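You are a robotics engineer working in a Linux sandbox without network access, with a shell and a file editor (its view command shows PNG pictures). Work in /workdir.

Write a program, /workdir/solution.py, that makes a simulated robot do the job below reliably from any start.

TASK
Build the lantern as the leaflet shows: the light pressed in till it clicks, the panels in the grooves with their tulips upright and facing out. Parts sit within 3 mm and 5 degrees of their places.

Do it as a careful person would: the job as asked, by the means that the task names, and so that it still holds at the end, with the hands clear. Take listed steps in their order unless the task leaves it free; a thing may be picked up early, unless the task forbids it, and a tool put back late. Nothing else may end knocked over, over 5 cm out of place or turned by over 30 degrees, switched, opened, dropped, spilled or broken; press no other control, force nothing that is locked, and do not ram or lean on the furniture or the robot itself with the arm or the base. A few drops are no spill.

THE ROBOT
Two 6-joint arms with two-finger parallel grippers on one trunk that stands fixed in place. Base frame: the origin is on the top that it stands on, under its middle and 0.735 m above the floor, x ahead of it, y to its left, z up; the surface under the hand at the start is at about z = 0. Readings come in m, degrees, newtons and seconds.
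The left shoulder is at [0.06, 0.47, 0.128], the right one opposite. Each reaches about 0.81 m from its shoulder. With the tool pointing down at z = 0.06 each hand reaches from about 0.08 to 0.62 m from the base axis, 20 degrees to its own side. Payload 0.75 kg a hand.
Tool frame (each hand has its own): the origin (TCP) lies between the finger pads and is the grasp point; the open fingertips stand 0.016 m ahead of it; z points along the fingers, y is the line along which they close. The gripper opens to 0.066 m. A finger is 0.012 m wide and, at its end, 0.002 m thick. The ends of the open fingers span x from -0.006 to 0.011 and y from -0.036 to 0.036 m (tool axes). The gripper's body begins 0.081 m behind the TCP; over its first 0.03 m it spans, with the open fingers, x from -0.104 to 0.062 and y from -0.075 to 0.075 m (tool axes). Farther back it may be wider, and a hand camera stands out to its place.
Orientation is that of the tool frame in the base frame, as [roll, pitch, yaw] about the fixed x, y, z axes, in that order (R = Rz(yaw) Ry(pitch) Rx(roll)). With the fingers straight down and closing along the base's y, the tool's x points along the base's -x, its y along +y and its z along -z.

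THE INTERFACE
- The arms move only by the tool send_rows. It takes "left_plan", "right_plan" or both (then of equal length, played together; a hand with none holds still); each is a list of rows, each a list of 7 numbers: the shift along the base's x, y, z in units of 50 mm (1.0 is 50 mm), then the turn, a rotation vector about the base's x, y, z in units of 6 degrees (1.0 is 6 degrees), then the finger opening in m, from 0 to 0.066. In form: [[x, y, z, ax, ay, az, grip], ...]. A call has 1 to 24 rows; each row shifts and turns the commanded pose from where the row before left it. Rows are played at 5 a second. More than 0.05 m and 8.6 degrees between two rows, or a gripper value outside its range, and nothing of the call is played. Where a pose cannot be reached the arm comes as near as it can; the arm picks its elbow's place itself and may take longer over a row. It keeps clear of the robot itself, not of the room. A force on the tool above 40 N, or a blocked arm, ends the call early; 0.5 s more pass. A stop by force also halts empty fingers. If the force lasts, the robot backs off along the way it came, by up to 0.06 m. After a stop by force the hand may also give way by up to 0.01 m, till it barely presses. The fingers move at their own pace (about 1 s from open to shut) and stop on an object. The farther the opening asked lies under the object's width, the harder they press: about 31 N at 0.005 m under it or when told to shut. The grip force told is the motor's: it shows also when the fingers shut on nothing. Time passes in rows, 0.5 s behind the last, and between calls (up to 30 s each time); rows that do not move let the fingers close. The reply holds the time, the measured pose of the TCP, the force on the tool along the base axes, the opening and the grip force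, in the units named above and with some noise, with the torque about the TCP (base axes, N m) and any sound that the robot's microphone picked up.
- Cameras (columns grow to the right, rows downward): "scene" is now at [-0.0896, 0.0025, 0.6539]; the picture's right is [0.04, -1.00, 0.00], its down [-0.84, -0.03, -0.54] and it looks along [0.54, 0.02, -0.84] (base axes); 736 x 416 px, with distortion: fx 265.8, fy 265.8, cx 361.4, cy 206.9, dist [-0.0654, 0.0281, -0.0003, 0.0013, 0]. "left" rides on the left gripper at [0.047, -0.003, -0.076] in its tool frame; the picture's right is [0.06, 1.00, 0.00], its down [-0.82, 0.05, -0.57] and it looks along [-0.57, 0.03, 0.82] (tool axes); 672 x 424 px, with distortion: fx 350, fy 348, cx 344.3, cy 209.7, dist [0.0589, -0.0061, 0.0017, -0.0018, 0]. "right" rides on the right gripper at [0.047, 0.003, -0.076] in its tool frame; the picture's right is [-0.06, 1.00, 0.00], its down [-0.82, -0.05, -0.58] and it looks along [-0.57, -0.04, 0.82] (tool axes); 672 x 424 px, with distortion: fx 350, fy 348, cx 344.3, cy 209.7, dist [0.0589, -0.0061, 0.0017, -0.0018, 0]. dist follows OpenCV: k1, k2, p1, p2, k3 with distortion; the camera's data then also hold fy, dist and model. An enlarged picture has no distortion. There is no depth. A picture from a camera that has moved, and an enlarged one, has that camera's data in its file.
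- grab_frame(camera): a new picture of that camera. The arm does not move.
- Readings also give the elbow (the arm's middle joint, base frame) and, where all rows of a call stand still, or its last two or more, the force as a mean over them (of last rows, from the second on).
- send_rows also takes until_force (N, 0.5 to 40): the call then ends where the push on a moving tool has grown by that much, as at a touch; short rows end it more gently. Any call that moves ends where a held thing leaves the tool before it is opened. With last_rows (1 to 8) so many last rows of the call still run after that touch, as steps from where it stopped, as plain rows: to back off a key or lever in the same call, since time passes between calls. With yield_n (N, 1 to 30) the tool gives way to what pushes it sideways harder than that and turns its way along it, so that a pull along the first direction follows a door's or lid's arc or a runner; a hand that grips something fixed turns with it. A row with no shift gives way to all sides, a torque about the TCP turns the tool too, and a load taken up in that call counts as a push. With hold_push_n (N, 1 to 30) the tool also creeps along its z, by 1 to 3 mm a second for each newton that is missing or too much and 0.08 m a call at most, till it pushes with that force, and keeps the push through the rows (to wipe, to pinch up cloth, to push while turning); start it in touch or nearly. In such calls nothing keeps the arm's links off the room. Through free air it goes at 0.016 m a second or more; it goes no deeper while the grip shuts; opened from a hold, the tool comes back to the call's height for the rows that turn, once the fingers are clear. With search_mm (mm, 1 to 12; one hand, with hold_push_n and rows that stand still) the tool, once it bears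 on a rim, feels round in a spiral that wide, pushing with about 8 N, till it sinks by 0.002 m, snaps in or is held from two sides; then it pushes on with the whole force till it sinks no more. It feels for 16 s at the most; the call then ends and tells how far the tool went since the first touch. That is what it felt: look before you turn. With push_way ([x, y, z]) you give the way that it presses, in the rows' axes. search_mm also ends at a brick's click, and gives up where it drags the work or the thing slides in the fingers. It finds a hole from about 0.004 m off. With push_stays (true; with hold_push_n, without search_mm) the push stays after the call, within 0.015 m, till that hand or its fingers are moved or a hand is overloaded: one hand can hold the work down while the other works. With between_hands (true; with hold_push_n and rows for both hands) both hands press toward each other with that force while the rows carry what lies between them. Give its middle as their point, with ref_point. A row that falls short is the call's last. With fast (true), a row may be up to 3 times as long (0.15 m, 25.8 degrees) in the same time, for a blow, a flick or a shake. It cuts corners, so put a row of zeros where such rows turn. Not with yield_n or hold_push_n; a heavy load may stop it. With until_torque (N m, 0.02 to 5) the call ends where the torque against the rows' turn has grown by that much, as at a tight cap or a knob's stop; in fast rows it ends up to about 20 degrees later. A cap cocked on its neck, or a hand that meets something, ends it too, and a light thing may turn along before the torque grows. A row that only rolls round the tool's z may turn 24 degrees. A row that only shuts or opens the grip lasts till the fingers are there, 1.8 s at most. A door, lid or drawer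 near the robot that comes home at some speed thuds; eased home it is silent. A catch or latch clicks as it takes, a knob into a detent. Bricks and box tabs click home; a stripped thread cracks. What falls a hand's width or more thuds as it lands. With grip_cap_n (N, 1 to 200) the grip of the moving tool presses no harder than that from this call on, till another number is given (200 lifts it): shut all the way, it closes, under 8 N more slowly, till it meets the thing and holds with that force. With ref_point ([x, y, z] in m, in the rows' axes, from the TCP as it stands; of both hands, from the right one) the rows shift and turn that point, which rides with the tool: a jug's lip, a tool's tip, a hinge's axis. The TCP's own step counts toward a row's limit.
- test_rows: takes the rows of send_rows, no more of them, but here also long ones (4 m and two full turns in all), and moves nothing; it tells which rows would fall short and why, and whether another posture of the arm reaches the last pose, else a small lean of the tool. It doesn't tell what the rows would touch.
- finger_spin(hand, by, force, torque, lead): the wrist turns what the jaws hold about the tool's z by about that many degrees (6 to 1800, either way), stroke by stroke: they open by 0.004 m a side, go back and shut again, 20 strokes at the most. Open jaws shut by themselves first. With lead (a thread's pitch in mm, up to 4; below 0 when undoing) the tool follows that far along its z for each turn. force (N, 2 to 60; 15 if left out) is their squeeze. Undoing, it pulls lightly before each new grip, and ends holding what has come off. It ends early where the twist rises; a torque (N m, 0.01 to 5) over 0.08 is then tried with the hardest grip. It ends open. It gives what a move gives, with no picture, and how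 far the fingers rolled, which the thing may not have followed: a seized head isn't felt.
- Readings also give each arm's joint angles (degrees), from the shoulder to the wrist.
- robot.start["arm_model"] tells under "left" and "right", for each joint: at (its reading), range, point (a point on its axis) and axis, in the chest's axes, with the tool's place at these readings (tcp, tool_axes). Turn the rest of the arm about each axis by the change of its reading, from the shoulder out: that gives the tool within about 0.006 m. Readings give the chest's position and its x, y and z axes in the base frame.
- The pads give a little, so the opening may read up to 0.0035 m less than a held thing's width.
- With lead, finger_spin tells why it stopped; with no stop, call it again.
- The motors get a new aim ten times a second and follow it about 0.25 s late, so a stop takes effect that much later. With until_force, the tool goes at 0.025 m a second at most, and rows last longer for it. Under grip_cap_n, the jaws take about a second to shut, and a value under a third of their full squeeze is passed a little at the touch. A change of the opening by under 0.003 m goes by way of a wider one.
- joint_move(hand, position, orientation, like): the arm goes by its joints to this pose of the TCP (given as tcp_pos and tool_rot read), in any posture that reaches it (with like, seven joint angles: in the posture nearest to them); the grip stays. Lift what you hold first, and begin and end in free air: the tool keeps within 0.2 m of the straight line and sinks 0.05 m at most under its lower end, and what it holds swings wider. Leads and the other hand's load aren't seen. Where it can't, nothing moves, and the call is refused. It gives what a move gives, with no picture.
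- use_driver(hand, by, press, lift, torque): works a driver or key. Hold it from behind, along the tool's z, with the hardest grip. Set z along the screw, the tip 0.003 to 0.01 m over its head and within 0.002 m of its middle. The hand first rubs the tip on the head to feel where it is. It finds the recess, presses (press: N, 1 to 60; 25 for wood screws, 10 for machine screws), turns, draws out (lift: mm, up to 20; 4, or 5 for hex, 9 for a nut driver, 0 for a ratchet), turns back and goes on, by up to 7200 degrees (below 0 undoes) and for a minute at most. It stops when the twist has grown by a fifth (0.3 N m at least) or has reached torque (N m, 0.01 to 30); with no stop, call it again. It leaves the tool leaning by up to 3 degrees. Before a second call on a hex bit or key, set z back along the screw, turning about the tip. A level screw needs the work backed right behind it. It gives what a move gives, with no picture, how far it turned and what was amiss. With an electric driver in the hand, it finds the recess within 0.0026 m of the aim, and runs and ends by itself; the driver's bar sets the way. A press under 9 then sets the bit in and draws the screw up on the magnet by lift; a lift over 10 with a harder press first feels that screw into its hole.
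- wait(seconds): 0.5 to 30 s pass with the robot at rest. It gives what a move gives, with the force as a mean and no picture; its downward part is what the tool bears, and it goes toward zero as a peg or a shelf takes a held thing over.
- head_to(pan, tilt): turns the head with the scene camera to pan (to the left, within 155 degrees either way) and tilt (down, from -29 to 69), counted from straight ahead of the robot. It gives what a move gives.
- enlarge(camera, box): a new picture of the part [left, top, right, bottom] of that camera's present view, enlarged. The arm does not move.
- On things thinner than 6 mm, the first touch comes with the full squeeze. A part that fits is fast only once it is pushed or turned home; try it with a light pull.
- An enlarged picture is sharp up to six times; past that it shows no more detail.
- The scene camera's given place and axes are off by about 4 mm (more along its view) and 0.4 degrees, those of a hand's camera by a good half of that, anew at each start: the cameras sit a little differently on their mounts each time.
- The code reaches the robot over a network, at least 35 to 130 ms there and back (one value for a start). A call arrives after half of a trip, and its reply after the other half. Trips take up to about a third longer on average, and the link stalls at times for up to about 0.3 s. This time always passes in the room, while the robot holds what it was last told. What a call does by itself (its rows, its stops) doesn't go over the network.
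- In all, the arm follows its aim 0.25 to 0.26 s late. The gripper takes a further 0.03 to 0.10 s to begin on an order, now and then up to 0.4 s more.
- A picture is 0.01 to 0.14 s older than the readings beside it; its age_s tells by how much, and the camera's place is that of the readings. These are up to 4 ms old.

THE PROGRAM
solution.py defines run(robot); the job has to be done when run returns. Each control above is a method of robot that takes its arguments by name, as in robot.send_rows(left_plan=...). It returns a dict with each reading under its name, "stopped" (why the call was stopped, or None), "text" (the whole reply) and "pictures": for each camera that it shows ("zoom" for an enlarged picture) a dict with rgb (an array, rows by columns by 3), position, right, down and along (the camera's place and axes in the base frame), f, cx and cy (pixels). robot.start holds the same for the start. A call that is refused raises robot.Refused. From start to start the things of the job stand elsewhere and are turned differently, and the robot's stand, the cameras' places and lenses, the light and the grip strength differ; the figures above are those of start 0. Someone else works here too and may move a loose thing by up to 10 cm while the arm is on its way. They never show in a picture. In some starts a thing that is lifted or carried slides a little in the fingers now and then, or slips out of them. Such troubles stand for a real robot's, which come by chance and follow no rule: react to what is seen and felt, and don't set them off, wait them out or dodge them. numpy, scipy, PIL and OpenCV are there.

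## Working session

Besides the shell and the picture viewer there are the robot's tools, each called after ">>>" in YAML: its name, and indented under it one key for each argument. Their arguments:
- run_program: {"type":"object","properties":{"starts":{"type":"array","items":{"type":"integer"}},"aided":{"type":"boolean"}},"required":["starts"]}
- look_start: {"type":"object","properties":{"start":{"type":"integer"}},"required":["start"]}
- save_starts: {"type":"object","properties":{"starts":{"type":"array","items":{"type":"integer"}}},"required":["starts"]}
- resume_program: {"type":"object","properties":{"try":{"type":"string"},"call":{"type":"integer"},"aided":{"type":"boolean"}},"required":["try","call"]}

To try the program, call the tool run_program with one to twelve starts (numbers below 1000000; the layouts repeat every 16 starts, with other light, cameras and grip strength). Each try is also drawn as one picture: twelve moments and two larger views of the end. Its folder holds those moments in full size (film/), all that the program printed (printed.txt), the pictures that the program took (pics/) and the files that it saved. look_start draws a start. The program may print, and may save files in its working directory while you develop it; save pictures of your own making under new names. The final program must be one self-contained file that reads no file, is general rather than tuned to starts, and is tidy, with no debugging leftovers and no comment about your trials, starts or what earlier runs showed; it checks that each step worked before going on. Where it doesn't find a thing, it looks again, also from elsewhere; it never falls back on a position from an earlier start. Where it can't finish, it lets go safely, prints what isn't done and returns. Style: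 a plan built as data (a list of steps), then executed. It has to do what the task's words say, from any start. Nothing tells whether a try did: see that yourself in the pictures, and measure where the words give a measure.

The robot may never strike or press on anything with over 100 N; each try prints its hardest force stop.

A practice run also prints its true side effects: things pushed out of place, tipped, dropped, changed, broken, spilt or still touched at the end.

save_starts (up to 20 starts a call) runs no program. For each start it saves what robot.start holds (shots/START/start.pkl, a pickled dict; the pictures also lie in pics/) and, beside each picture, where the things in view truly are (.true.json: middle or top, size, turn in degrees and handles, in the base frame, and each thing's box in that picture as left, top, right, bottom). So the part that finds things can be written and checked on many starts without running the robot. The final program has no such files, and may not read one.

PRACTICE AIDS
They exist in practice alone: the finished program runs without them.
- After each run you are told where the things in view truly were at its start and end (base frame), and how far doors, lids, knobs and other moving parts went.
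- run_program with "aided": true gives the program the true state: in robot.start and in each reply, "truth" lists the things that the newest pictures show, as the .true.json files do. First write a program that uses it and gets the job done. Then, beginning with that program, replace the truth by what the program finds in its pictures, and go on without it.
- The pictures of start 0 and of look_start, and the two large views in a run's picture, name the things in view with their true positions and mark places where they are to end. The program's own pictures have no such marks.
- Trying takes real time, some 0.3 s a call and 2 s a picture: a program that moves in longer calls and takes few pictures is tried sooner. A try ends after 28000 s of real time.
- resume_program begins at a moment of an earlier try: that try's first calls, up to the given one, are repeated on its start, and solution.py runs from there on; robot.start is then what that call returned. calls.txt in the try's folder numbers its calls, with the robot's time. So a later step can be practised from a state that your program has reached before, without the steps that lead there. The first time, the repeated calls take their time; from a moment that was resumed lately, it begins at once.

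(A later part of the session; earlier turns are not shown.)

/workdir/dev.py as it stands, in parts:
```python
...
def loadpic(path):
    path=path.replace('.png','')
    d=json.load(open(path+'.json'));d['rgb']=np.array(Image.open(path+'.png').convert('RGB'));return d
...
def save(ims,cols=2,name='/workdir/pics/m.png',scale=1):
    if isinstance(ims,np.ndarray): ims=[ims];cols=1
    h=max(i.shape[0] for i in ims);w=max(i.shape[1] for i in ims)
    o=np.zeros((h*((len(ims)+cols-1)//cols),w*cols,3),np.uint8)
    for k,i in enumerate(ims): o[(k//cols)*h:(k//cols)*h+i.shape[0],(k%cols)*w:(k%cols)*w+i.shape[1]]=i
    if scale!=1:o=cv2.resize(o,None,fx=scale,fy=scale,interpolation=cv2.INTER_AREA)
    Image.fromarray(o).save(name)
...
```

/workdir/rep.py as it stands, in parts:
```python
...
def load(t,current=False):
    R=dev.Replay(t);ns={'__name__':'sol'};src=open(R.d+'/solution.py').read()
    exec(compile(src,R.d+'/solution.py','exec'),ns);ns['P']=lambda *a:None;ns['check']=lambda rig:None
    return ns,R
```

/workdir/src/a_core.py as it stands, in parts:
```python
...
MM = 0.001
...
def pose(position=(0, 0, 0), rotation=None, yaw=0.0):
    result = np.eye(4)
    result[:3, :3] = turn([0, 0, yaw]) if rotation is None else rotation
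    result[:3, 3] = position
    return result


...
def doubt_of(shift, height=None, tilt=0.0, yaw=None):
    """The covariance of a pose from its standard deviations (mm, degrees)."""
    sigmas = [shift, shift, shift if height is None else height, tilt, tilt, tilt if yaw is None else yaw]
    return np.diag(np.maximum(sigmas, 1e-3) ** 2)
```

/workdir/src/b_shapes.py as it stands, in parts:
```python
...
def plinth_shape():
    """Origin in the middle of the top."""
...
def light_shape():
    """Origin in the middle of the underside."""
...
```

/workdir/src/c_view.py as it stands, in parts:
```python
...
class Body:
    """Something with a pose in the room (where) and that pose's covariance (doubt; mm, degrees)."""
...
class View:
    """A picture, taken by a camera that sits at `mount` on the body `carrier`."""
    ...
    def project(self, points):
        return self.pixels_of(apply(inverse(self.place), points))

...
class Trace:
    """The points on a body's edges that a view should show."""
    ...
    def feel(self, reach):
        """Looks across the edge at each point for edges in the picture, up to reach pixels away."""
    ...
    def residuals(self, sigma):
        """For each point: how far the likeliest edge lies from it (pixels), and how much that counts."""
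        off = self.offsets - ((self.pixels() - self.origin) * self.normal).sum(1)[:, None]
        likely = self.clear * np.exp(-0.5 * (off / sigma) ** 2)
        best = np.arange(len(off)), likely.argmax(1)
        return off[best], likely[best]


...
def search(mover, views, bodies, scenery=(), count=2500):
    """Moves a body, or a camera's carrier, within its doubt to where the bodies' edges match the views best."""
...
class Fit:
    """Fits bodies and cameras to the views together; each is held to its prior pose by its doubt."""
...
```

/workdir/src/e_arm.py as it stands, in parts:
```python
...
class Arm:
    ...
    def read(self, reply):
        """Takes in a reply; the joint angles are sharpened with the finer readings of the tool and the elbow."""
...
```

```bash
cd /workdir && cat > /tmp/pick.py <<'EOF'
import glob,json,os,numpy as np
from PIL import Image, ImageDraw
tiles=[]
for d in sorted(glob.glob('runs/04[01]_start*')):
    fs=sorted(glob.glob(d+'/film/*.png'))
    print(d,len(fs),[os.path.basename(f) for f in fs][-5:])
    break
f=sorted(glob.glob('runs/041_start208/pics/*_zoom.json'))[-1]
print(open(f).read()[:800])
EOF
python3 /tmp/pick.py; grep -n "heard" src/*.py | grep -v " P("
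```

```text
runs/040_start200 12 ['07_417s.png', '08_582s.png', '09_722s.png', '10_854s.png', '11_993s.png']
{"position": [-0.0873, -0.0, 0.6565], "right": [-0.0006, -1.0, 0.0], "down": [-0.8198, 0.0005, -0.5726], "along": [0.5726, -0.0004, -0.8198], "f": 1171.1, "cx": 212.6, "cy": 243.4, "age_s": 0.03}
src/f_rig.py:18:        self.robot, self.things, self.heard = robot, [], ""
src/f_rig.py:35:        self.heard += "".join(line for line in reply["text"].splitlines() if line.startswith("heard"))
src/i_work.py:305:            if "snap" in self.heard or arm.force[2] > 34:
src/i_work.py:313:        home = "snap" in self.heard or self.heights(part, seat.base.where @ seat.places[0]).mean() < 1.5 * MM
```

View /workdir/runs/041_start208/film.png

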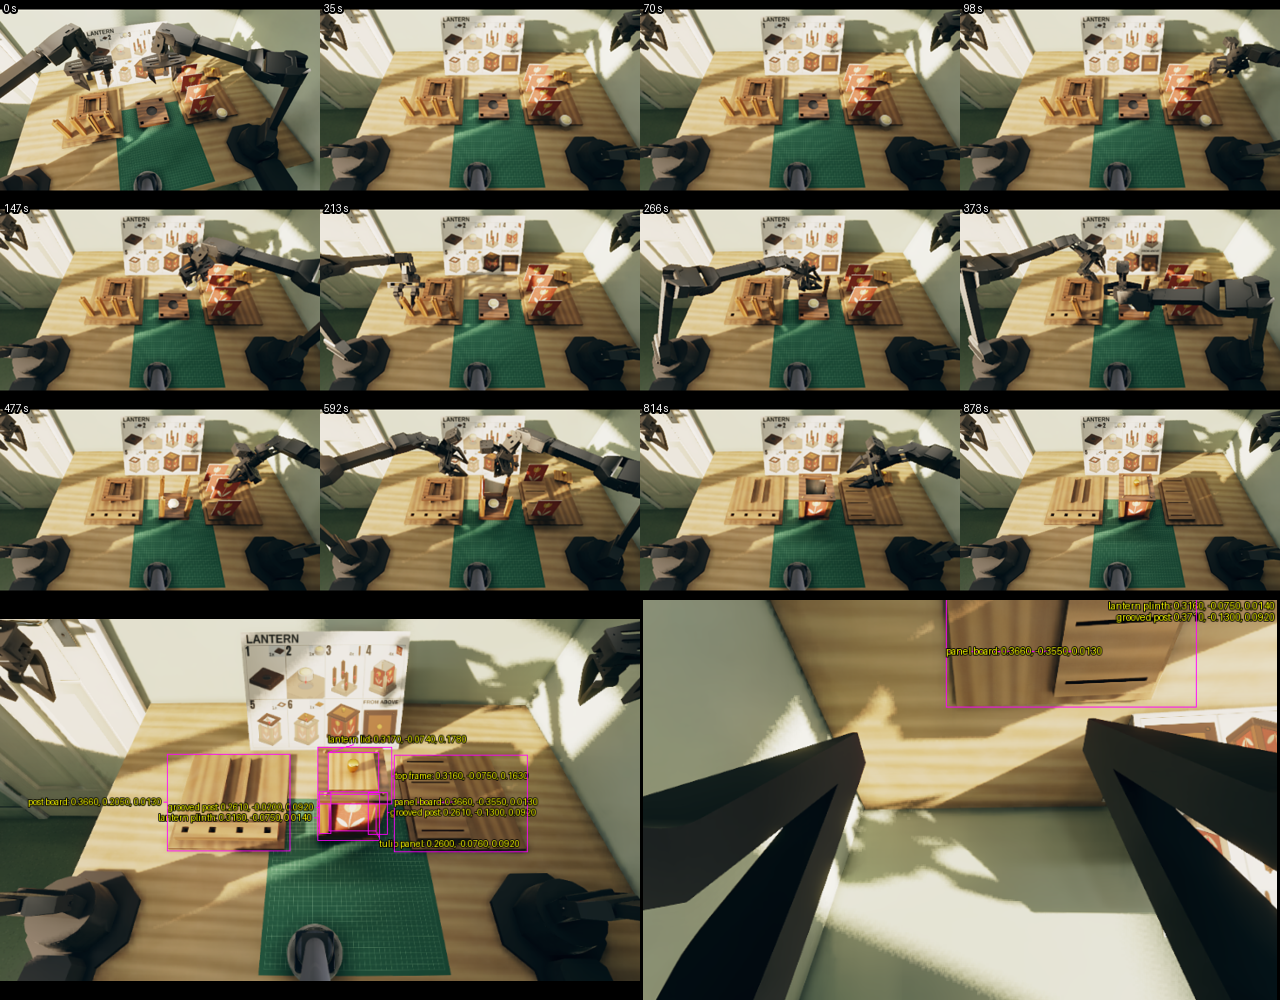

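```bash
cd /workdir
cp solution.py old/final_041.py; sed -n 1,330p solution.py
```

```text
"""Builds the lantern kit with two soft arms.

Models of the parts' edges are fitted to the pictures of all three cameras. That tells where the things are, where the
hands truly are, and how each part sits in the fingers. plan() at the end lists the steps, and run() carries them out.
"""
import contextlib
import copy
import functools
import heapq
import itertools

import cv2
import numpy as np
from scipy.sparse.csgraph import dijkstra
from scipy.spatial.transform import Rotation

MM = 0.001
UP = np.array([0.0, 0.0, 1.0])


# ---------------------------------------------------------------- geometry
def unit(v):
    v = np.asarray(v, float)
    return v / np.maximum(np.linalg.norm(v, axis=-1, keepdims=True), 1e-12)


def norm(v):
    return float(np.linalg.norm(v))


def wrap(angle, period=360.0):
    return (angle + period / 2) % period - period / 2


def turn(vector):
    """Rotation matrix of a rotation vector in degrees."""
    return cv2.Rodrigues(np.radians(np.asarray(vector, float)))[0]


def turn_of(matrix):
    """Rotation vector, in degrees, of a rotation matrix."""
    return Rotation.from_matrix(matrix[:3, :3]).as_rotvec(degrees=True)


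def pose(position=(0, 0, 0), rotation=None, yaw=0.0):
    result = np.eye(4)
    result[:3, :3] = turn([0, 0, yaw]) if rotation is None else rotation
    result[:3, 3] = position
    return result


def inverse(a):
    return pose(-a[:3, :3].T @ a[:3, 3], a[:3, :3].T)


def apply(a, points):
    return np.asarray(points, float) @ a[:3, :3].T + a[:3, 3]


def shifted(a, shift):
    return pose(a[:3, 3] + shift, a[:3, :3])


def raised(a, height):
    return shifted(a, UP * height)


def nudged(a, step):
    """The pose shifted by step[:3] (mm) and turned about its own origin by step[3:] (degrees)."""
    return pose(a[:3, 3] + np.asarray(step[:3]) * MM, turn(step[3:]) @ a[:3, :3])


def gap(a, b):
    """The step that nudges pose a into pose b."""
    return np.r_[(b[:3, 3] - a[:3, 3]) / MM, turn_of(b[:3, :3] @ a[:3, :3].T)]


def yaw_of(a):
    return float(np.degrees(np.arctan2(a[1, 0] - a[0, 1], a[0, 0] + a[1, 1])))


def doubt_of(shift, height=None, tilt=0.0, yaw=None):
    """The covariance of a pose from its standard deviations (mm, degrees)."""
    sigmas = [shift, shift, shift if height is None else height, tilt, tilt, tilt if yaw is None else yaw]
    return np.diag(np.maximum(sigmas, 1e-3) ** 2)


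# ---------------------------------------------------------------- the kit
class Shape:
    """A rigid thing as its edges (straight, or round about z) and the boxes that fill it; given in mm."""

    def __init__(self):
        self.lines, self.rings, self.barrels, self.solids = [], [], [], np.zeros((0, 2, 3))
        self.see_through = False  # whether the boxes are too rough to hide the shape's own edges

    def line(self, a, b):
        self.lines.append(np.array([a, b], float) * MM)

    def outline(self, corners, z):
        for a, b in zip(corners, corners[1:] + corners[:1]):
            self.line((*a, z), (*b, z))

    def prism(self, corners, low, high):
        self.outline(corners, low)
        self.outline(corners, high)
        for corner in corners:
            self.line((*corner, low), (*corner, high))

    def solid(self, a, b):
        self.solids = np.vstack([self.solids, [np.sort(np.array([a, b], float), axis=0) * MM]])

    def box(self, low, high):
        self.prism([(low[0], low[1]), (high[0], low[1]), (high[0], high[1]), (low[0], high[1])], low[2], high[2])
        self.solid(low, high)

    def ring(self, z, radius, x=0.0, y=0.0):
        self.rings.append(np.array([x, y, z, radius], float) * MM)

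    def barrel(self, low, high, radius, x=0.0, y=0.0):
        self.barrels.append(np.array([x, y, low, high, radius], float) * MM)
        for angle in np.radians([12, 28, 45, 62, 78]):
            a, b = radius * np.cos(angle), radius * np.sin(angle)
            self.solid((x - a, y - b, low), (x + a, y + b, high))

    def corners(self):
        return np.array(list(itertools.product(*zip(self.solids[:, 0].min(0), self.solids[:, 1].max(0)))))

    def skin(self):
        """Points all over the surface."""
        points, step = [], 0.014
        for low, high in self.solids:
            ticks = [np.linspace(a, b, int(np.ceil((b - a) / step)) + 1) for a, b in zip(low, high)]
            grid = np.stack(np.meshgrid(*ticks), -1).reshape(-1, 3)
            points.append(grid[((grid == low) | (grid == high)).any(1)])
        return np.vstack(points)

    def edge_points(self, eye, step):
        """Points along the edges as seen from eye (in the shape's axes), their directions and edge numbers."""
        lines = list(self.lines)
        for x, y, low, high, radius in self.barrels:
            away = eye[:2] - (x, y)
            spread = np.arccos(min(1.0, radius / max(norm(away), 1e-6)))
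            for angle in np.arctan2(away[1], away[0]) + np.array([-spread, spread]):
                foot = (x + radius * np.cos(angle), y + radius * np.sin(angle))
                lines.append(np.array([(*foot, low), (*foot, high)]))
        lines = np.array(lines).reshape(-1, 2, 3)
        spans = lines[:, 1] - lines[:, 0]
        counts = np.clip(np.linalg.norm(spans, axis=1) / step + 0.6, 0, 30).astype(int)
        numbers = [np.repeat(np.arange(len(lines)), counts)]
        shares = (np.arange(counts.sum()) - (np.cumsum(counts) - counts)[numbers[0]] + 0.5) / counts[numbers[0]]
        points, ways = [lines[numbers[0], 0] + spans[numbers[0]] * shares[:, None]], [unit(spans)[numbers[0]]]
        for k, (x, y, z, radius) in enumerate(self.rings):
            quarter = int(np.clip(np.pi * radius / 2 / step, 1, 14))
            angles = np.linspace(0, 2 * np.pi, 4 * quarter, endpoint=False)
            points.append(np.c_[x + radius * np.cos(angles), y + radius * np.sin(angles), z + 0 * angles])
            ways.append(np.c_[-np.sin(angles), np.cos(angles), 0 * angles])
            numbers.append(len(lines) + 4 * k + np.arange(4 * quarter) // quarter)
        return np.vstack(points), np.vstack(ways), np.concatenate(numbers)


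def square(half, x=0.0, y=0.0):
    return [(x - half, y - half), (x + half, y - half), (x + half, y + half), (x - half, y + half)]


PLINTH_TOP, BOARD_TOP, RACK_TOP, RAIL_TOP = 28, 9, 25, 21  # heights over the table
CORNER = 55  # of the posts from the lantern's middle, along either side
LIGHT_HEIGHT, CATCH_DEPTH, RECESS_DEPTH = 28, 2.5, 7.5
TENON, POST, PEG = 15, 130, 13
PANEL_HALF, PANEL_HEIGHT, FRAME_THICK, WINDOW = 49, 128, 9, 42
LID_PLUG, LID_THICK, KNOB = 7, 4, 24
RACK_POSTS = [(-105, y) for y in (-96, -32, 32, 96)]  # on their boards
RACK_PANELS = [(x, 60) for x in (-105, -35, 35, 105)]


def plinth_shape():
    """Origin in the middle of the top."""
    shape = Shape()
    shape.box((-70, -70, 3 - PLINTH_TOP), (70, 70, 0))
    shape.ring(0, 25.5)
    for x, y in square(CORNER):
        shape.outline(square(7.25, x, y), 0)
    return shape


def light_shape():
    """Origin in the middle of the underside."""
    shape = Shape()
    shape.barrel(0, 21, 25)
    for z, radius in ((0, 25), (21, 25), (21, 20)):
        shape.ring(z, radius)
    shape.solid((-10, -10, 0), (10, 10, 25))
    return shape


def post_shape():
    """Origin in the middle of the shoulder; the grooves face +x and +y."""
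    shape = Shape()
    side, floor = 2.1, 5.4
    shape.prism([(-10, -10), (10, -10), (10, -side), (floor, -side), (floor, side), (10, side), (10, 10),
                 (side, 10), (side, floor), (-side, floor), (-side, 10), (-10, 10)], 0, POST)
    shape.lines = [line for line in shape.lines if line[:, 2].min() > 0 or np.abs(line[:, :2]).max(1).min() > 9 * MM]
    for a, b in (((-10, -10), (10, -side)), ((-10, -10), (-side, 10)), ((-10, -10), (floor, floor)),
                 ((side, side), (10, 10))):
        shape.solid((*a, 0), (*b, POST))
    shape.box((-7, -7, 1.2 - TENON), (7, 7, 1))
    shape.barrel(POST, POST + PEG - 3, 3.9)
    shape.ring(POST + PEG, 2.5)
    shape.solid((-1.8, -1.8, POST), (1.8, 1.8, POST + PEG))
    return shape


def panel_shape():
    """Origin in the middle of the lower edge; the tulip faces -x."""
    shape = Shape()
    shape.box((-1.5, -PANEL_HALF, 0), (1.5, PANEL_HALF, PANEL_HEIGHT))
    return shape


def frame_shape():
    """Origin in the middle of the underside."""
    shape = Shape()
    shape.prism(square(70), 0, FRAME_THICK)
    shape.prism(square(WINDOW), 0, FRAME_THICK)
    for x, y in square(CORNER):
        shape.ring(FRAME_THICK, 4.3, x, y)
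    for side in (-1, 1):
        shape.solid((-70, side * WINDOW, 0), (70, side * 70, FRAME_THICK))
        shape.solid((side * WINDOW, -70, 0), (side * 70, 70, FRAME_THICK))
    return shape


def lid_shape():
    """Origin in the middle of the plate's underside."""
    shape = Shape()
    shape.box((-48, -48, 0), (48, 48, LID_THICK))
    shape.solid((-41, -41, -LID_PLUG), (41, 41, 1))
    shape.barrel(LID_THICK, LID_THICK + 10, 6.7)
    shape.barrel(LID_THICK + 10, LID_THICK + KNOB - 0.6, 10.6)
    for z, radius in ((0, 6.7), (10, 10.6), (KNOB - 0.5, 10.3)):
        shape.ring(LID_THICK + z, radius)
    return shape


def post_board_shape(loaded=False):
    """Origin in the middle of the underside; loaded, with the posts in their rack."""
    shape = Shape()
    shape.box((-145, -135, 0), (145, 135, BOARD_TOP))
    shape.box((-122, -120, BOARD_TOP), (-88, 120, RACK_TOP))
    for y in (-29.5, 29.5):
        shape.solid((-30, y - 5, BOARD_TOP), (120, y + 5, RAIL_TOP))
    for x, y in RACK_POSTS:
        if loaded:
            shape.box((x - 10, y - 10, RACK_TOP), (x + 10, y + 10, RACK_TOP + POST))
            shape.barrel(RACK_TOP + POST, RACK_TOP + POST + PEG - 3, 3.9, x, y)
        else:
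            shape.outline(square(7.5, x, y), RACK_TOP)
    return shape


def panel_board_shape(loaded=False):
    """Origin in the middle of the underside; loaded, with the panels in their rack."""
    shape = Shape()
    shape.box((-145, -135, 0), (145, 135, BOARD_TOP))
    shape.box((-123, -1, BOARD_TOP), (123, 121, RACK_TOP))
    for x, y in RACK_PANELS:
        if loaded:
            shape.box((x + 1.5, y - PANEL_HALF, RACK_TOP), (x + 4.5, y + PANEL_HALF, BOARD_TOP + PANEL_HEIGHT))
        else:
            shape.outline([(x - 2, y - 50), (x + 2, y - 50), (x + 2, y + 50), (x - 2, y + 50)], RACK_TOP)
    return shape


def leaflet_shape():
    """Origin in the middle of the lower edge; it leans back towards +x."""
    shape = Shape()
    corners = [(0, -210, 2), (0, 210, 2), (155, 210, 263), (155, -210, 263)]
    for a, b in zip(corners, corners[1:] + corners[:1]):
        shape.line(a, b)
    for k in range(8):
        shape.solid((19.5 * k + 5, -210, 0), (193, 210, 33 * k + 30))
    shape.see_through = True
    return shape


@functools.lru_cache(32)
def hand_shape(opening):
    """The gripper in its tool frame."""
    shape = Shape()
    half = opening / 2 / MM
    for side in (-1, 1):
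        for front in (16, 6, -4, -14, -24, -34):
            back = 26 - front
            shape.solid((-2 - 0.34 * back, side * (half + 0.08 * (16 - front)), front),
                        (8.2 + 0.24 * back, side * (half + 2 + 0.42 * back), front - 10))
        shape.solid((-28, side * (half + 4), -41), (30, side * (half + 28), -62))
        shape.solid((-21, side * (half + 4), -62), (21, side * (half + 28), -70))
    shape.solid((-21, -76, -70), (21, 76, -103))
    for x, y in ((32, 20), (29, 38), (25, 57)):
        shape.solid((-x, -y, -95), (x, y, -103))
    shape.solid((-45, -32, -88), (22, 32, -140))
    shape.solid((-99, -26, -90), (-45, 26, -140))
    shape.solid((-106, -17, -92), (-99, 17, -140))
    shape.solid((21, -11, -80), (64, 11, -97))
    return shape


def fingertip_shape(opening):
    """The edges of the fingers that their own camera sees, in the tool frame."""
    shape = Shape()
    half = opening / 2 / MM
    for side in (-1, 1):
        shape.line((8.2, side * half, 16), (-1.8, side * half, 16))
        shape.line((-1.8, side * half, 16), (-17.3, side * (half + 4.1), -30))
        shape.line((8.2, side * (half + 1.8), 16), (15.4, side * (half + 17.2), -20))
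    return shape


# ---------------------------------------------------------------- pictures
class Body:
    """Something with a pose in the room (where) and that pose's covariance (doubt; mm, degrees)."""

    def __init__(self, name, shape=None, where=None, doubt=None):
        self.name, self.shape, self.where = name, shape, where
        self.doubt = doubt_of(0) if doubt is None else doubt
        self.evidence = 0.0  # for each of the ways round that it may be


class View:
    """A picture, taken by a camera that sits at `mount` on the body `carrier`."""
```

```bash
cd /workdir && cat dev.py | head -80
```

```text
import glob,json,pickle,sys,time
from PIL import Image
for _f in sorted(glob.glob('/workdir/src/[a-y]_*.py')): exec(compile(open(_f).read(),_f,'exec'))
np.set_printoptions(precision=2,suppress=True,linewidth=200)
def loadpic(path):
    path=path.replace('.png','')
    d=json.load(open(path+'.json'));d['rgb']=np.array(Image.open(path+'.png').convert('RGB'));return d
def draw(view,bodies,scenery=(),scale=1,col=(0,255,255)):
    im=cv2.resize(view.rgb,None,fx=scale,fy=scale,interpolation=cv2.INTER_CUBIC)
    for b in bodies:
        t=Trace(view,b,list(bodies)+list(scenery),spacing=3)
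        for p in t.pixels(): cv2.circle(im,tuple(np.round((p+0.5)*scale-0.5).astype(int)),1,col,-1)
    return im
def save(ims,cols=2,name='/workdir/pics/m.png',scale=1):
    if isinstance(ims,np.ndarray): ims=[ims];cols=1
    h=max(i.shape[0] for i in ims);w=max(i.shape[1] for i in ims)
    o=np.zeros((h*((len(ims)+cols-1)//cols),w*cols,3),np.uint8)
    for k,i in enumerate(ims): o[(k//cols)*h:(k//cols)*h+i.shape[0],(k%cols)*w:(k%cols)*w+i.shape[1]]=i
    if scale!=1:o=cv2.resize(o,None,fx=scale,fy=scale,interpolation=cv2.INTER_AREA)
    Image.fromarray(o).save(name)
def told(r,h): return pose(r[h+'_tcp_pos'],Rotation.from_euler('xyz',r[h+'_tool_rot'],degrees=True).as_matrix())
def fit_params(make,p0,pd,groups,scenery=(),sig=(4,3,2,1.2,0.9,0.9),priors=None):
    """groups: (views, body)"""
    p=np.array(p0,float);n=len(p);pri=priors or [b.where for _,b in groups]
    for s in sig:
      for it in range(2):
        N=n+6*len(groups);H=np.zeros((N,N));g=np.zeros(N)
        H[:n,:n]=np.diag(1/np.array(pd,float)**2);g[:n]=H[:n,:n]@(np.array(p0)-p)
        sh=make(*p);alt=[make(*(p+1e-5*e)) for e in np.eye(n)]
        for i,(vs,b) in enumerate(groups):
            b.shape=sh;w=b.where
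            sl=slice(n+6*i,n+6*i+6);P=np.linalg.inv(b.doubt);H[sl,sl]+=P;g[sl]+=P@gap(w,pri[i])
            for v in vs:
                t=Trace(v,b,scenery,spacing=3)
                if len(t)<3: continue
                t.feel(int(2.5*s)+1);off,wt=t.residuals(s)
                J=np.zeros((len(t),N));J[:,sl]=t.slopes(w[:3,3])
                mid=apply(w,sh.corners().mean(0)) if len(sh.solids) else w[:3,3]
                eye=apply(inverse(w),v.place[:3,3]);step=3*norm(mid-v.place[:3,3])/v.focal[0]
                allp=sh.edge_points(eye,step)[0]
                idx=[np.argmin(((allp-q)**2).sum(1)) for q in t.points]
                for k in range(n):
                    a=alt[k].edge_points(eye,step)[0]
                    if len(a)==len(allp): J[:,k]=((v.project(apply(w,a[idx]))-t.origin)*t.normal).sum(1)/1e-5
                wt=wt/s**2/np.sqrt(np.bincount(t.numbers)[t.numbers])
                H+=J.T@(J*wt[:,None]);g+=J.T@(off*wt)
        d=np.linalg.solve(H,g);p+=d[:n]
        for i,(_,b) in enumerate(groups): b.where=nudged(b.where,d[n+6*i:n+6*i+6])
    return p,np.sqrt(np.diag(np.linalg.inv(H)))[:n]
def truth(s):
    T={}
    for c in('scene','left','right'):
        for x in json.load(open(f'/workdir/shots/{s%16}/pics/000_{c}.true.json'))['things']:
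            L=T.setdefault(x['name'],[])
            if all(y['centre']!=x['centre'] for y in L): L.append(x)
    return T
exec(open('/workdir/devrun.py').read())
def P(*a): print(*[round(float(x),2) if isinstance(x,(float,np.floating)) else x for x in a],flush=True)
def rundir(t): return sorted(glob.glob(f'/workdir/runs/{t}*'),key=len)[0]
def readlog(t):
    f=open(rundir(t)+'/log.pkl','rb');L=[]
    while True:
        try: L.append(pickle.load(f))
        except EOFError: return L
class Replay:
    class Refused(Exception): pass
    def __init__(s,t):
        s.d=rundir(t);s.L=readlog(t);s.n=0;s.files={};fs=[f for f in sorted(glob.glob(s.d+'/pics/*.png'),key=lambda f:int(f.split('/')[-1].split('_')[0]))]
        first=fs[0].split('/')[-1].split('_')[0];s.files[0]={c:f'{s.d}/pics/{first}_{c}.png' for c in s.L[0][2]['pictures']}
        fs=[f for f in fs if f not in s.files[0].values()]
        for k,(n,kw,r) in enumerate(s.L):
            if k and r['pictures']: s.files[k]={c:fs.pop(0) for c in r['pictures']}
        s.start=s.reply(0)
    def reply(s,k):
        r=dict(s.L[k][2]);r['pictures']={c:dict(p,rgb=np.array(Image.open(s.files[k][c]).convert('RGB'))) for c,p in r['pictures'].items()};return r
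    def __getattr__(s,name):
        def f(**kw):
            s.n+=1
            if s.n>=len(s.L) or (s.L[s.n][0]!=name and not {name,s.L[s.n][0]}<={'enlarge','grab_frame'}): raise SystemExit(f'diverged at {s.n}: {name}')
            return s.reply(s.n)
```

```bash
cd /workdir && sed -n 330,660p solution.py
```

```text
    """A picture, taken by a camera that sits at `mount` on the body `carrier`."""
    BINS = 12

    def __init__(self, picture, carrier=None, mount=None, blockers=()):
        self.rgb = np.ascontiguousarray(picture["rgb"])
        self.size = np.array(self.rgb.shape[1::-1])
        axes = np.column_stack([picture[key] for key in ("right", "down", "along")])
        self.told = pose(picture["position"], Rotation.from_matrix(axes).as_matrix())
        self.carrier = carrier or Body("camera", where=self.told)
        self.mount = np.eye(4) if mount is None else mount
        self.blockers = list(blockers)
        self.focal = np.array([picture["f"], picture.get("fy", picture["f"])], float)
        self.centre = np.array([picture["cx"], picture["cy"]], float)
        self.dist = np.array(picture.get("dist", np.zeros(5)), float)
        self.smooth = cv2.GaussianBlur(self.rgb.astype(np.float32), (0, 0), 0.8)
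        self._edges = {}

    @property
    def place(self):
        """The camera's pose: x to the picture's right, y down, z along the view."""
        return self.carrier.where @ self.mount

    def pixels_of(self, local):
        depth = np.maximum(local[..., 2], 1e-3)
        x, y = np.clip(local[..., 0] / depth, -2.5, 2.5), np.clip(local[..., 1] / depth, -2.5, 2.5)
        if self.dist.any():
            k1, k2, p1, p2, k3 = self.dist.tolist()
            r = x * x + y * y
            scale = 1 + r * (k1 + r * (k2 + r * k3)) + 2 * (p1 * y + p2 * x)
            x, y = x * scale + p2 * r, y * scale + p1 * r
        return np.stack([x, y], -1) * self.focal + self.centre

    def project(self, points):
        return self.pixels_of(apply(inverse(self.place), points))

    def on_level(self, pixels, z):
        """Where the rays of these pixels meet the level z."""
        flat = ((np.asarray(pixels, float) - self.centre) / self.focal).reshape(-1, 1, 2)
        flat = cv2.undistortPoints(flat, np.eye(3), self.dist).reshape(-1, 2)
        ways = np.c_[flat, np.ones(len(flat))] @ self.place[:3, :3].T
        return self.place[:3, 3] + ways * (z - self.place[2, 3]) / np.minimum(ways[:, 2:], -1e-3)

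    def shows(self, points, bodies=(), margin=3):
        """Which of the points lie in the picture and behind none of the bodies, nor behind the robot."""
        local = apply(inverse(self.place), points)
        pixels = self.pixels_of(local)
        keep = (local[:, 2] > 0.01) & ((pixels >= margin) & (pixels < self.size - 1 - margin)).all(1)
        for body in (*bodies, *self.blockers):
            keep[keep] = ~hidden(points[keep], self.place[:3, 3], body)
        return keep

    def colours(self, pixels):
        grid = np.asarray(pixels, np.float32).reshape(len(pixels), -1, 2)
        values = cv2.remap(self.smooth, grid, None, cv2.INTER_LINEAR, borderMode=cv2.BORDER_REPLICATE)
        return values.reshape(np.shape(pixels)[:-1] + (3,))

    def edge_maps(self, slack):
        """For each direction of an edge's normal, how clearly such an edge lies within slack pixels (0 to 255)."""
        if not self._edges:
            gx = cv2.Sobel(tone(self.smooth), cv2.CV_32F, 1, 0, scale=0.125)
            gy = cv2.Sobel(tone(self.smooth), cv2.CV_32F, 0, 1, scale=0.125)
            xx, xy, yy = (cv2.GaussianBlur(product.sum(2), (0, 0), 0.8) for product in (gx * gx, gx * gy, gy * gy))
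            strength, angle = np.sqrt(np.hypot(xx - yy, 2 * xy)), 0.5 * np.arctan2(2 * xy, xx - yy)
            clear = strength ** 2 / (strength ** 2 + max(0.018, 3 * float(np.median(strength))) ** 2)
            clear *= np.clip(2 * (1.1 - cv2.blur(strength, (9, 9)) / (strength + 1e-4)), 0, 1)
            offs = (np.square(wrap(angle - k * np.pi / self.BINS, np.pi) / 0.3) for k in range(self.BINS))
            self._edges[0] = np.array([(255 * clear / (1 + off * off * off)).astype(np.uint8) for off in offs])
        if slack not in self._edges:
            disc = cv2.getStructuringElement(cv2.MORPH_ELLIPSE, (2 * slack + 1,) * 2)
            self._edges[slack] = np.array([cv2.GaussianBlur(cv2.dilate(layer, disc), (0, 0), 0.4 + 0.5 * slack)
                                           for layer in self._edges[0]])
        return self._edges[slack]

    def since(self, earlier, bodies):
        """The same view without the edges that an earlier one from there has, or that lie on the bodies."""
        news = copy.copy(self)
        news._edges = {0: np.uint8(self.edge_maps(0) * (1 - earlier.edge_maps(1) / 255) ** 2)}
        for body, layer in itertools.product(bodies, news._edges[0]):
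            cv2.fillConvexPoly(layer, cv2.convexHull(self.project(extent(body, 2 * MM)).astype(np.int32)), 0)
        return news


def tone(rgb):
    """Log brightness and two log colour ratios, in which an edge looks alike in sun and shade."""
    return np.log(rgb + 25) @ np.array([[1 / 3, 1.5, 0.5], [1 / 3, -1.5, 0.5], [1 / 3, 0, -1]], np.float32)


def hidden(points, eye, body):
    """Which of the points the body hides from the eye."""
    if not len(body.shape.solids) or not len(points):
        return np.zeros(len(points), bool)
    back = inverse(body.where)
    start = apply(back, points)[:, None]
    way = apply(back, eye) - start
    way[np.abs(way) < 1e-9] = 1e-9
    a, b = (body.shape.solids[:, 0] + 5e-5 - start) / way, (body.shape.solids[:, 1] - 5e-5 - start) / way
    enter, leave = np.minimum(a, b).max(2), np.maximum(a, b).min(2)
    return ((enter < leave) & (leave > 0) & (leave < 1)).any(1)


def covered(points, eye, bodies):
    """The share of the points that the bodies hide from the eye."""
    return np.any([hidden(points, eye, body) for body in bodies], axis=0).mean()


# ---------------------------------------------------------------- matching shapes to pictures
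class Trace:
    """The points on a body's edges that a view should show."""

    def __init__(self, view, body, scenery=(), spacing=6.0, margin=3):
        eye = view.place[:3, 3]
        middle = apply(body.where, body.shape.corners().mean(0)) if len(body.shape.solids) else body.where[:3, 3]
        points, ways, numbers = body.shape.edge_points(apply(inverse(body.where), eye),
                                                       spacing * norm(middle - eye) / view.focal[0])
        world = apply(body.where, points)
        sight = unit(world - eye)
        keep = np.linalg.norm(np.cross(sight, ways @ body.where[:3, :3].T), axis=1) > 0.1
        if not body.shape.see_through:
            keep &= ~hidden(world, eye, body)
        others = [other for other in scenery if other.shape is not body.shape]
        keep[keep] = view.shows((world - 2 * MM * sight)[keep], others, margin)
        self.view, self.body = view, body
        self.points, self.ways, self.numbers = points[keep], ways[keep], numbers[keep]

    def __len__(self):
        return len(self.points)

    def pixels(self, shift=0.0):
        return self.view.project(apply(self.body.where, self.points) + shift)

    def normals(self):
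        along = unit(self.pixels(1e-4 * self.ways @ self.body.where[:3, :3].T) - self.pixels())
        return np.c_[-along[:, 1], along[:, 0]]

    def sweep(self, reach, slack):
        """The match for every shift in the picture of up to reach pixels."""
        maps = self.view.edge_maps(slack)
        size = 2 * reach + 1
        total = np.zeros((size, size), np.float32)
        for (u, v), k in zip(np.round(self.pixels()).astype(int) - reach, direction_bins(self.normals())):
            left, top = max(0, -u), max(0, -v)
            right, bottom = min(size, self.view.size[0] - u), min(size, self.view.size[1] - v)
            if left < right and top < bottom:
                total[top:bottom, left:right] += maps[k, v + top:v + bottom, u + left:u + right]
        return total / 255 / max(len(self), 20)

    def feel(self, reach):
        """Looks across the edge at each point for edges in the picture, up to reach pixels away."""
        self.origin, self.normal = self.pixels(), self.normals()
        along = np.c_[self.normal[:, 1], -self.normal[:, 0]]
        offsets = np.arange(-reach - 2, reach + 3, dtype=float)
        base = self.origin[:, None] + self.normal[:, None] * offsets[None, :, None]
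        profile = sum(self.view.colours(base + side * along[:, None]) for side in (-2.2, -0.7, 0.7, 2.2)) / 4
        slope = np.linalg.norm(profile[:, 2:] - profile[:, :-2], axis=2)
        contrast = np.linalg.norm(tone(profile[:, 3:-1]) - tone(profile[:, 1:-3]), axis=2) / 2
        before, here, after = slope[:, :-2], slope[:, 1:-1], slope[:, 2:]
        peak = (here > before) & (here >= after)
        self.offsets = offsets[2:-2] + np.where(peak, 0.5 * (after - before) / (2 * here - before - after + 1e-9), 0)
        self.glare = profile[:, reach:reach + 5].min((1, 2)) > 232
        self.clear = np.where(peak, contrast ** 2 / (contrast ** 2 + 0.02 ** 2), 0)
        self.gain = np.column_stack([((self.pixels(shift) - self.origin) * self.normal).sum(1) / 0.01
                                     for shift in 0.01 * MM * np.eye(3)])

    def slopes(self, about):
        """How far each point moves across its edge (pixels) for a step of the body about the given point."""
        lever = (apply(self.body.where, self.points) - about) / MM
        return np.c_[self.gain, np.cross(lever, self.gain) * np.radians(1)]

    def residuals(self, sigma):
        """For each point: how far the likeliest edge lies from it (pixels), and how much that counts."""
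        off = self.offsets - ((self.pixels() - self.origin) * self.normal).sum(1)[:, None]
        likely = self.clear * np.exp(-0.5 * (off / sigma) ** 2)
        best = np.arange(len(off)), likely.argmax(1)
        return off[best], likely[best]


def direction_bins(normals):
    return np.round(np.arctan2(normals[..., 1], normals[..., 0]) / np.pi * View.BINS).astype(int) % View.BINS


def search(mover, views, bodies, scenery=(), count=2500):
    """Moves a body, or a camera's carrier, within its doubt to where the bodies' edges match the views best."""
    traces = [Trace(view, body, scenery, spacing=9.0) for view in views for body in bodies]
    thinning = sum(map(len, traces)) // 260 + 1
    about, groups = mover.where[:3, 3], []
    for view in views:
        own = [trace for trace in traces if trace.view is view and len(trace)]
        if own:
            points = np.vstack([apply(trace.body.where, trace.points) for trace in own])[::thinning]
            ways = np.vstack([trace.ways @ trace.body.where[:3, :3].T for trace in own])[::thinning]
            groups.append((view, (np.vstack([points, points + MM * ways]) - about).astype(np.float32)))
    if not groups:
        return 0.0

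    def match(steps, slack):
        total, blur = 0.0, 0.0
        for view, points in groups:
            turns, shifts = Rotation.from_rotvec(steps[:, 3:], degrees=True).as_matrix(), steps[:, None, :3] * MM
            turns, shifts = (turns, -shifts @ turns) if view.carrier is mover else (turns.transpose(0, 2, 1), shifts)
            axes = view.place[:3, :3]
            local = points @ np.float32(turns @ axes) + np.float32((shifts + about - view.place[:3, 3]) @ axes)
            pixels, ahead = np.split(view.pixels_of(local), 2, axis=1)
            bins = (direction_bins(ahead - pixels) + View.BINS // 2) % View.BINS
            inside = np.clip(pixels, 0, view.size - 1)
            u, v = np.round(inside).astype(int).transpose(2, 0, 1)
            total = total + np.where((inside == pixels).all(2), view.edge_maps(slack)[bins, v, u] / 255, 0.15).sum(1)
            blur = max(blur, float(np.median(pixels[:200].std(0))))
        return total / sum(len(points) // 2 for _, points in groups), blur

    random, root = np.random.default_rng(0), np.linalg.cholesky(mover.doubt).T
    steps = random.normal(size=(count, 6)) @ root * 1.2
    blur = match(steps[:200], 0)[1]
    slack = int(np.clip(blur / 5, 1, 5))
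    steps = steps[:int(np.clip(blur * 150, 300, count))]
    while True:
        scores = np.concatenate([match(steps[first:first + 600], slack)[0] for first in range(0, len(steps), 600)])
        order = np.argsort(0.002 * (np.linalg.solve(root.T, steps.T) ** 2).sum(0) - scores)
        if slack == 1 and len(steps) == 600:
            break
        best = steps[order[:24]]
        steps = np.vstack([best, np.repeat(best, 24, 0) + random.normal(size=(576, 6)) @ root * min(0.5, slack / blur)])
        slack = max(1, slack * 2 // 3)
    mover.where = nudged(mover.where, steps[order[0]])
    return float(scores[order[0]])


class Fit:
    """Fits bodies and cameras to the views together; each is held to its prior pose by its doubt."""

    def __init__(self, views, bodies, scenery=(), priors=None, sigmas=(3.0, 1.8, 1.2, 0.9)):
        self.movers = list(dict.fromkeys([view.carrier for view in views] + list(bodies)))
        self.slot = {mover: slice(6 * k, 6 * k + 6) for k, mover in enumerate(self.movers)}
        self.priors = {mover: (priors or {}).get(mover, mover.where) for mover in self.movers}
        for count, sigma in enumerate(sigmas):
            if count % 2 == 0:
                traces = [Trace(view, body, scenery) for view in views for body in bodies]
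                self.traces = [trace for trace in traces if len(trace) > 2]
            for trace in self.traces:
                trace.feel(int(2.5 * sigma) + 1)
            for _ in range(3):
                self._improve(sigma)
        self.matches = [(trace, trace.residuals(1.5)[1][~trace.glare]) for trace in self.traces]

    def _improve(self, sigma):
        size = 6 * len(self.movers)
        information, push = np.zeros((size, size)), np.zeros(size)
        for mover, slot in self.slot.items():
            information[slot, slot] = np.linalg.inv(mover.doubt)
            push[slot] = information[slot, slot] @ gap(mover.where, self.priors[mover])
        for trace in self.traces:
            body, carrier = trace.body, trace.view.carrier
            off, weight = trace.residuals(sigma)
            weight = weight / sigma ** 2 / np.sqrt(np.bincount(trace.numbers)[trace.numbers])
            slope = np.c_[trace.slopes(body.where[:3, 3]), -trace.slopes(carrier.where[:3, 3])]
            both = np.r_[self.slot[body], self.slot[carrier]]
            information[np.ix_(both, both)] += slope.T @ (slope * weight[:, None])
            push[both] += slope.T @ (off * weight)
        self.covariance = np.linalg.inv(information)
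        step = self.covariance @ push
        for mover, slot in self.slot.items():
            mover.where = nudged(mover.where, step[slot])

    def _matches(self, movers):
        return np.concatenate([[]] + [match for trace, match in self.matches
                                      if all(mover in (trace.body, trace.view.carrier) for mover in movers)])

    def count(self, *movers):
        """How many edge points of this body, or in this carrier's views, or both, were looked for."""
        return len(self._matches(movers))

    def score(self, *movers):
        """How well those points matched, from 0 to 1."""
        return float(self._matches(movers).sum() / max(self.count(*movers), 15))

    def doubt(self, mover):
        return self.covariance[self.slot[mover], self.slot[mover]]


def candidates(view, shape, z, stances, scenery=(), allowed=None, reach=60, most=4):
    """The likeliest poses of a shape that has one of the stances at any point of the level z in the view."""
    found, body = [], Body("candidate", shape)
    centres = np.array(list(itertools.product(*[np.linspace(reach, side - reach, int(np.ceil(side / 2 / reach)))
                                                for side in view.size])))
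    for centre, spot in zip(centres, view.on_level(centres, z)):
        if allowed and not allowed(spot, reach * norm(spot - view.place[:3, 3]) / view.focal[0]):
            continue
        for stance in stances:
            body.where = shifted(stance, spot)
            scores = Trace(view, body, scenery, spacing=10.0, margin=-reach).sweep(reach, 2)
            shift = np.array(np.unravel_index(scores.argmax(), scores.shape)[::-1]) - reach
            found.append((scores.max(), shifted(stance, view.on_level([centre + shift], z)[0])))
    kept = []
    for _, where in sorted(found, key=lambda item: -item[0]):
        fresh = all(norm(where[:3, 3] - other[:3, 3]) > 0.015 for other in kept)
        if fresh and len(kept) < most and (not allowed or allowed(where[:3, 3], 0.0)):
            kept.append(where)
    return kept


def paleness(tones):
    return 0.5 * tones[..., 0] - np.hypot(tones[..., 1], tones[..., 2] - 0.05)


def warmth(tones):
    return tones[..., 1]


def brassiness(tones):
    return tones[..., 2] - np.abs(tones[..., 1] - 0.1)


def spots(view, z, radius, colour, scenery=(), most=3):
    """The places on the level z where a patch of this radius stands out most in the given colour."""
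    step = 2.5 * MM
    grid = np.stack(np.meshgrid(np.arange(0.02, 0.8, step), np.arange(-0.78, 0.78, step), [z]), -1)[:, :, 0]
    image = colour(tone(view.colours(view.project(grid))))
    size = radius / step
    inner = cv2.GaussianBlur(image, (0, 0), 0.45 * size)
    rim = [np.roll(inner, np.round(1.9 * size * np.array([np.cos(a), np.sin(a)])).astype(int), (0, 1))
           for a in np.radians(np.arange(0, 360, 30))]
    contrast = inner - np.sort(rim, axis=0)[-6:].mean(0)
    peaks = (contrast == cv2.dilate(contrast, np.ones((int(2 * size) | 1,) * 2))) & (contrast > 0.04)
    places, strengths = grid[peaks], contrast[peaks]
    shown = view.shows(places, scenery, margin=6)
    order = np.argsort(-strengths[shown])[:most]
    return list(zip(places[shown][order], strengths[shown][order]))


# ---------------------------------------------------------------- the arms
class Chain:
    """The kinematics of one arm, in its six moving joints (degrees); with all at zero it points straight up."""
```

```bash
cd /workdir && cat > verify.py <<'EOF'
import sys
exec(open('/workdir/dev.py').read())
PL={200:(.316,.025),204:(.316,-.025),207:(.316,.025),209:(.216,-.025),214:(.316,.025)}
LAY={8:(.316,.025),12:(.316,-.025),15:(.316,.025),1:(.216,-.025),6:(.316,.025)}
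tiles=[];tiles2=[]
for d in sorted(sum((glob.glob(f'/workdir/runs/{a}_start*') for a in sys.argv[1:]),[])):
    s=int(d.split('start')[1]);xy=LAY.get(s%16,(.316,-.075))
    fs=sorted(glob.glob(d+'/pics/*_zoom.json'),key=lambda f:int(f.split('/')[-1].split('_')[0]))
    cand=[]
    for f in fs:
        j=json.load(open(f))
        if j['position'][0]>0: continue
        w,h=Image.open(f[:-5]+'.png').size
        R=np.array([j['right'],j['down'],j['along']]);p=np.array(j['position'])
        c=np.array([(xy[0]+a,xy[1]+b,0.028) for a in(-.07,.07) for b in (-.07,.07)])
        l=(c-p)@R.T;u=l[:,:2]/l[:,2:]*j['f']+[j['cx'],j['cy']]
        if (u>0).all() and (u<[w,h]).all() and np.ptp(u[:,0])>0.4*w and np.abs(u.mean(0)-[w/2,h/2]).max()<0.12*w: cand.append(f)
    res=[]
    for f in cand:
        v=View(loadpic(f[:-5]))
        pl=Body('plinth',plinth_shape(),pose((*xy,0.028)),doubt_of(8,0.1,0.01,0.5))
        search(pl,[v],[pl]);ft=Fit([v],[pl])
        best=[]
        for depth in np.arange(-1,11.1,0.5):
            li=Body('light',light_shape(),pl.where@pose((0,0,-depth*MM)))
            li.shape.rings=li.shape.rings[1:]
            t=Trace(v,li,[],spacing=3);t.feel(4)
            best.append((t.residuals(0.9)[1].mean(),depth))
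        res.append((f,max(best),v,pl))
    good=[r for r in res if r[1][0]>0.4]
    print(s,len(cand),[(r[0].split('/')[-1][:3],round(r[1][0],2),r[1][1]) for r in good][:7],flush=True)
    def crop(r,z0,z1,half):
        u=r[2].project([r[3].where[:3,3]+(0,half,z1),r[3].where[:3,3]+(0,-half,z0)])
        im=np.array(Image.fromarray(r[2].rgb).crop(tuple(int(x) for x in u.ravel())).resize((190,170)))
        cv2.putText(im,f'{s}',(2,14),0,0.5,(0,255,255));return im
    tiles+= [crop(good[0],-.06,.06,.04),crop(good[1],-.06,.06,.04)]
save(tiles,cols=8)
EOF
python3 verify.py 040 041 2>&1 | sed 's/np.float64//g'
```

```text
200 22 [('105', (0.67), (2.5)), ('113', (0.7), (3.0)), ('117', (0.71), (3.0)), ('123', (0.66), (3.0)), ('132', (0.57), (7.0)), ('204', (0.42), (7.5)), ('248', (0.64), (7.0))]
201 24 [('114', (0.41), (3.0)), ('148', (0.5), (8.5)), ('341', (0.58), (11.0)), ('392', (0.54), (11.0)), ('453', (0.56), (8.5)), ('459', (0.52), (8.5))]
202 21 [('101', (0.41), (2.5)), ('105', (0.47), (2.0)), ('110', (0.52), (3.0)), ('119', (0.58), (7.0)), ('140', (0.85), (6.5)), ('197', (0.41), (6.5)), ('241', (0.76), (7.0))]
203 22 [('101', (0.43), (3.5)), ('107', (0.53), (3.5)), ('112', (0.53), (3.5)), ('117', (0.68), (4.0)), ('148', (0.54), (6.0)), ('346', (0.49), (5.5)), ('401', (0.47), (6.0))]
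204 22 [('123', (0.49), (6.5)), ('481', (0.55), (3.5))]
205 19 [('141', (0.52), (7.5)), ('210', (0.45), (3.0)), ('251', (0.51), (2.5)), ('353', (0.51), (5.0)), ('405', (0.56), (5.0)), ('459', (0.61), (4.0))]
206 21 [('092', (0.46), (3.5)), ('099', (0.47), (4.0)), ('103', (0.52), (4.0)), ('108', (0.57), (4.0)), ('226', (0.43), (8.0)), ('317', (0.58), (9.0)), ('372', (0.42), (6.0))]
207 25 [('191', (0.49), (0.5)), ('196', (0.45), (1.0)), ('480', (0.62), (5.0))]
208 19 [('117', (0.5), (7.5)), ('138', (0.7), (7.0)), ('195', (0.42), (7.5)), ('237', (0.57), (7.5)), ('280', (0.52), (7.5)), ('324', (0.61), (7.0)), ('376', (0.63), (7.0))]
209 21 [('135', (0.45), (2.5)), ('147', (0.42), (2.5)), ('152', (0.42), (3.0)), ('162', (0.45), (6.5)), ('184', (0.69), (6.5)), ('275', (0.62), (9.5)), ('317', (0.46), (6.5))]
210 21 [('102', (0.47), (1.5)), ('107', (0.45), (1.5)), ('112', (0.59), (2.5)), ('124', (0.52), (6.5)), ('145', (0.77), (6.0)), ('240', (0.41), (6.0)), ('343', (0.62), (6.0))]
211 21 [('102', (0.53), (2.0)), ('106', (0.55), (2.0)), ('111', (0.73), (2.5)), ('121', (0.59), (7.0)), ('141', (0.87), (6.5)), ('240', (0.66), (6.5)), ('330', (0.78), (6.5))]
212 21 [('459', (0.47), (11.0))]
Traceback (most recent call last):
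  File "/workdir/verify.py", line 36, in <module>
    tiles+= [crop(good[0],-.06,.06,.04),crop(good[1],-.06,.06,.04)]
                                             ~~~~^^^
IndexError: list index out of range
```

View /workdir/pics/m.png

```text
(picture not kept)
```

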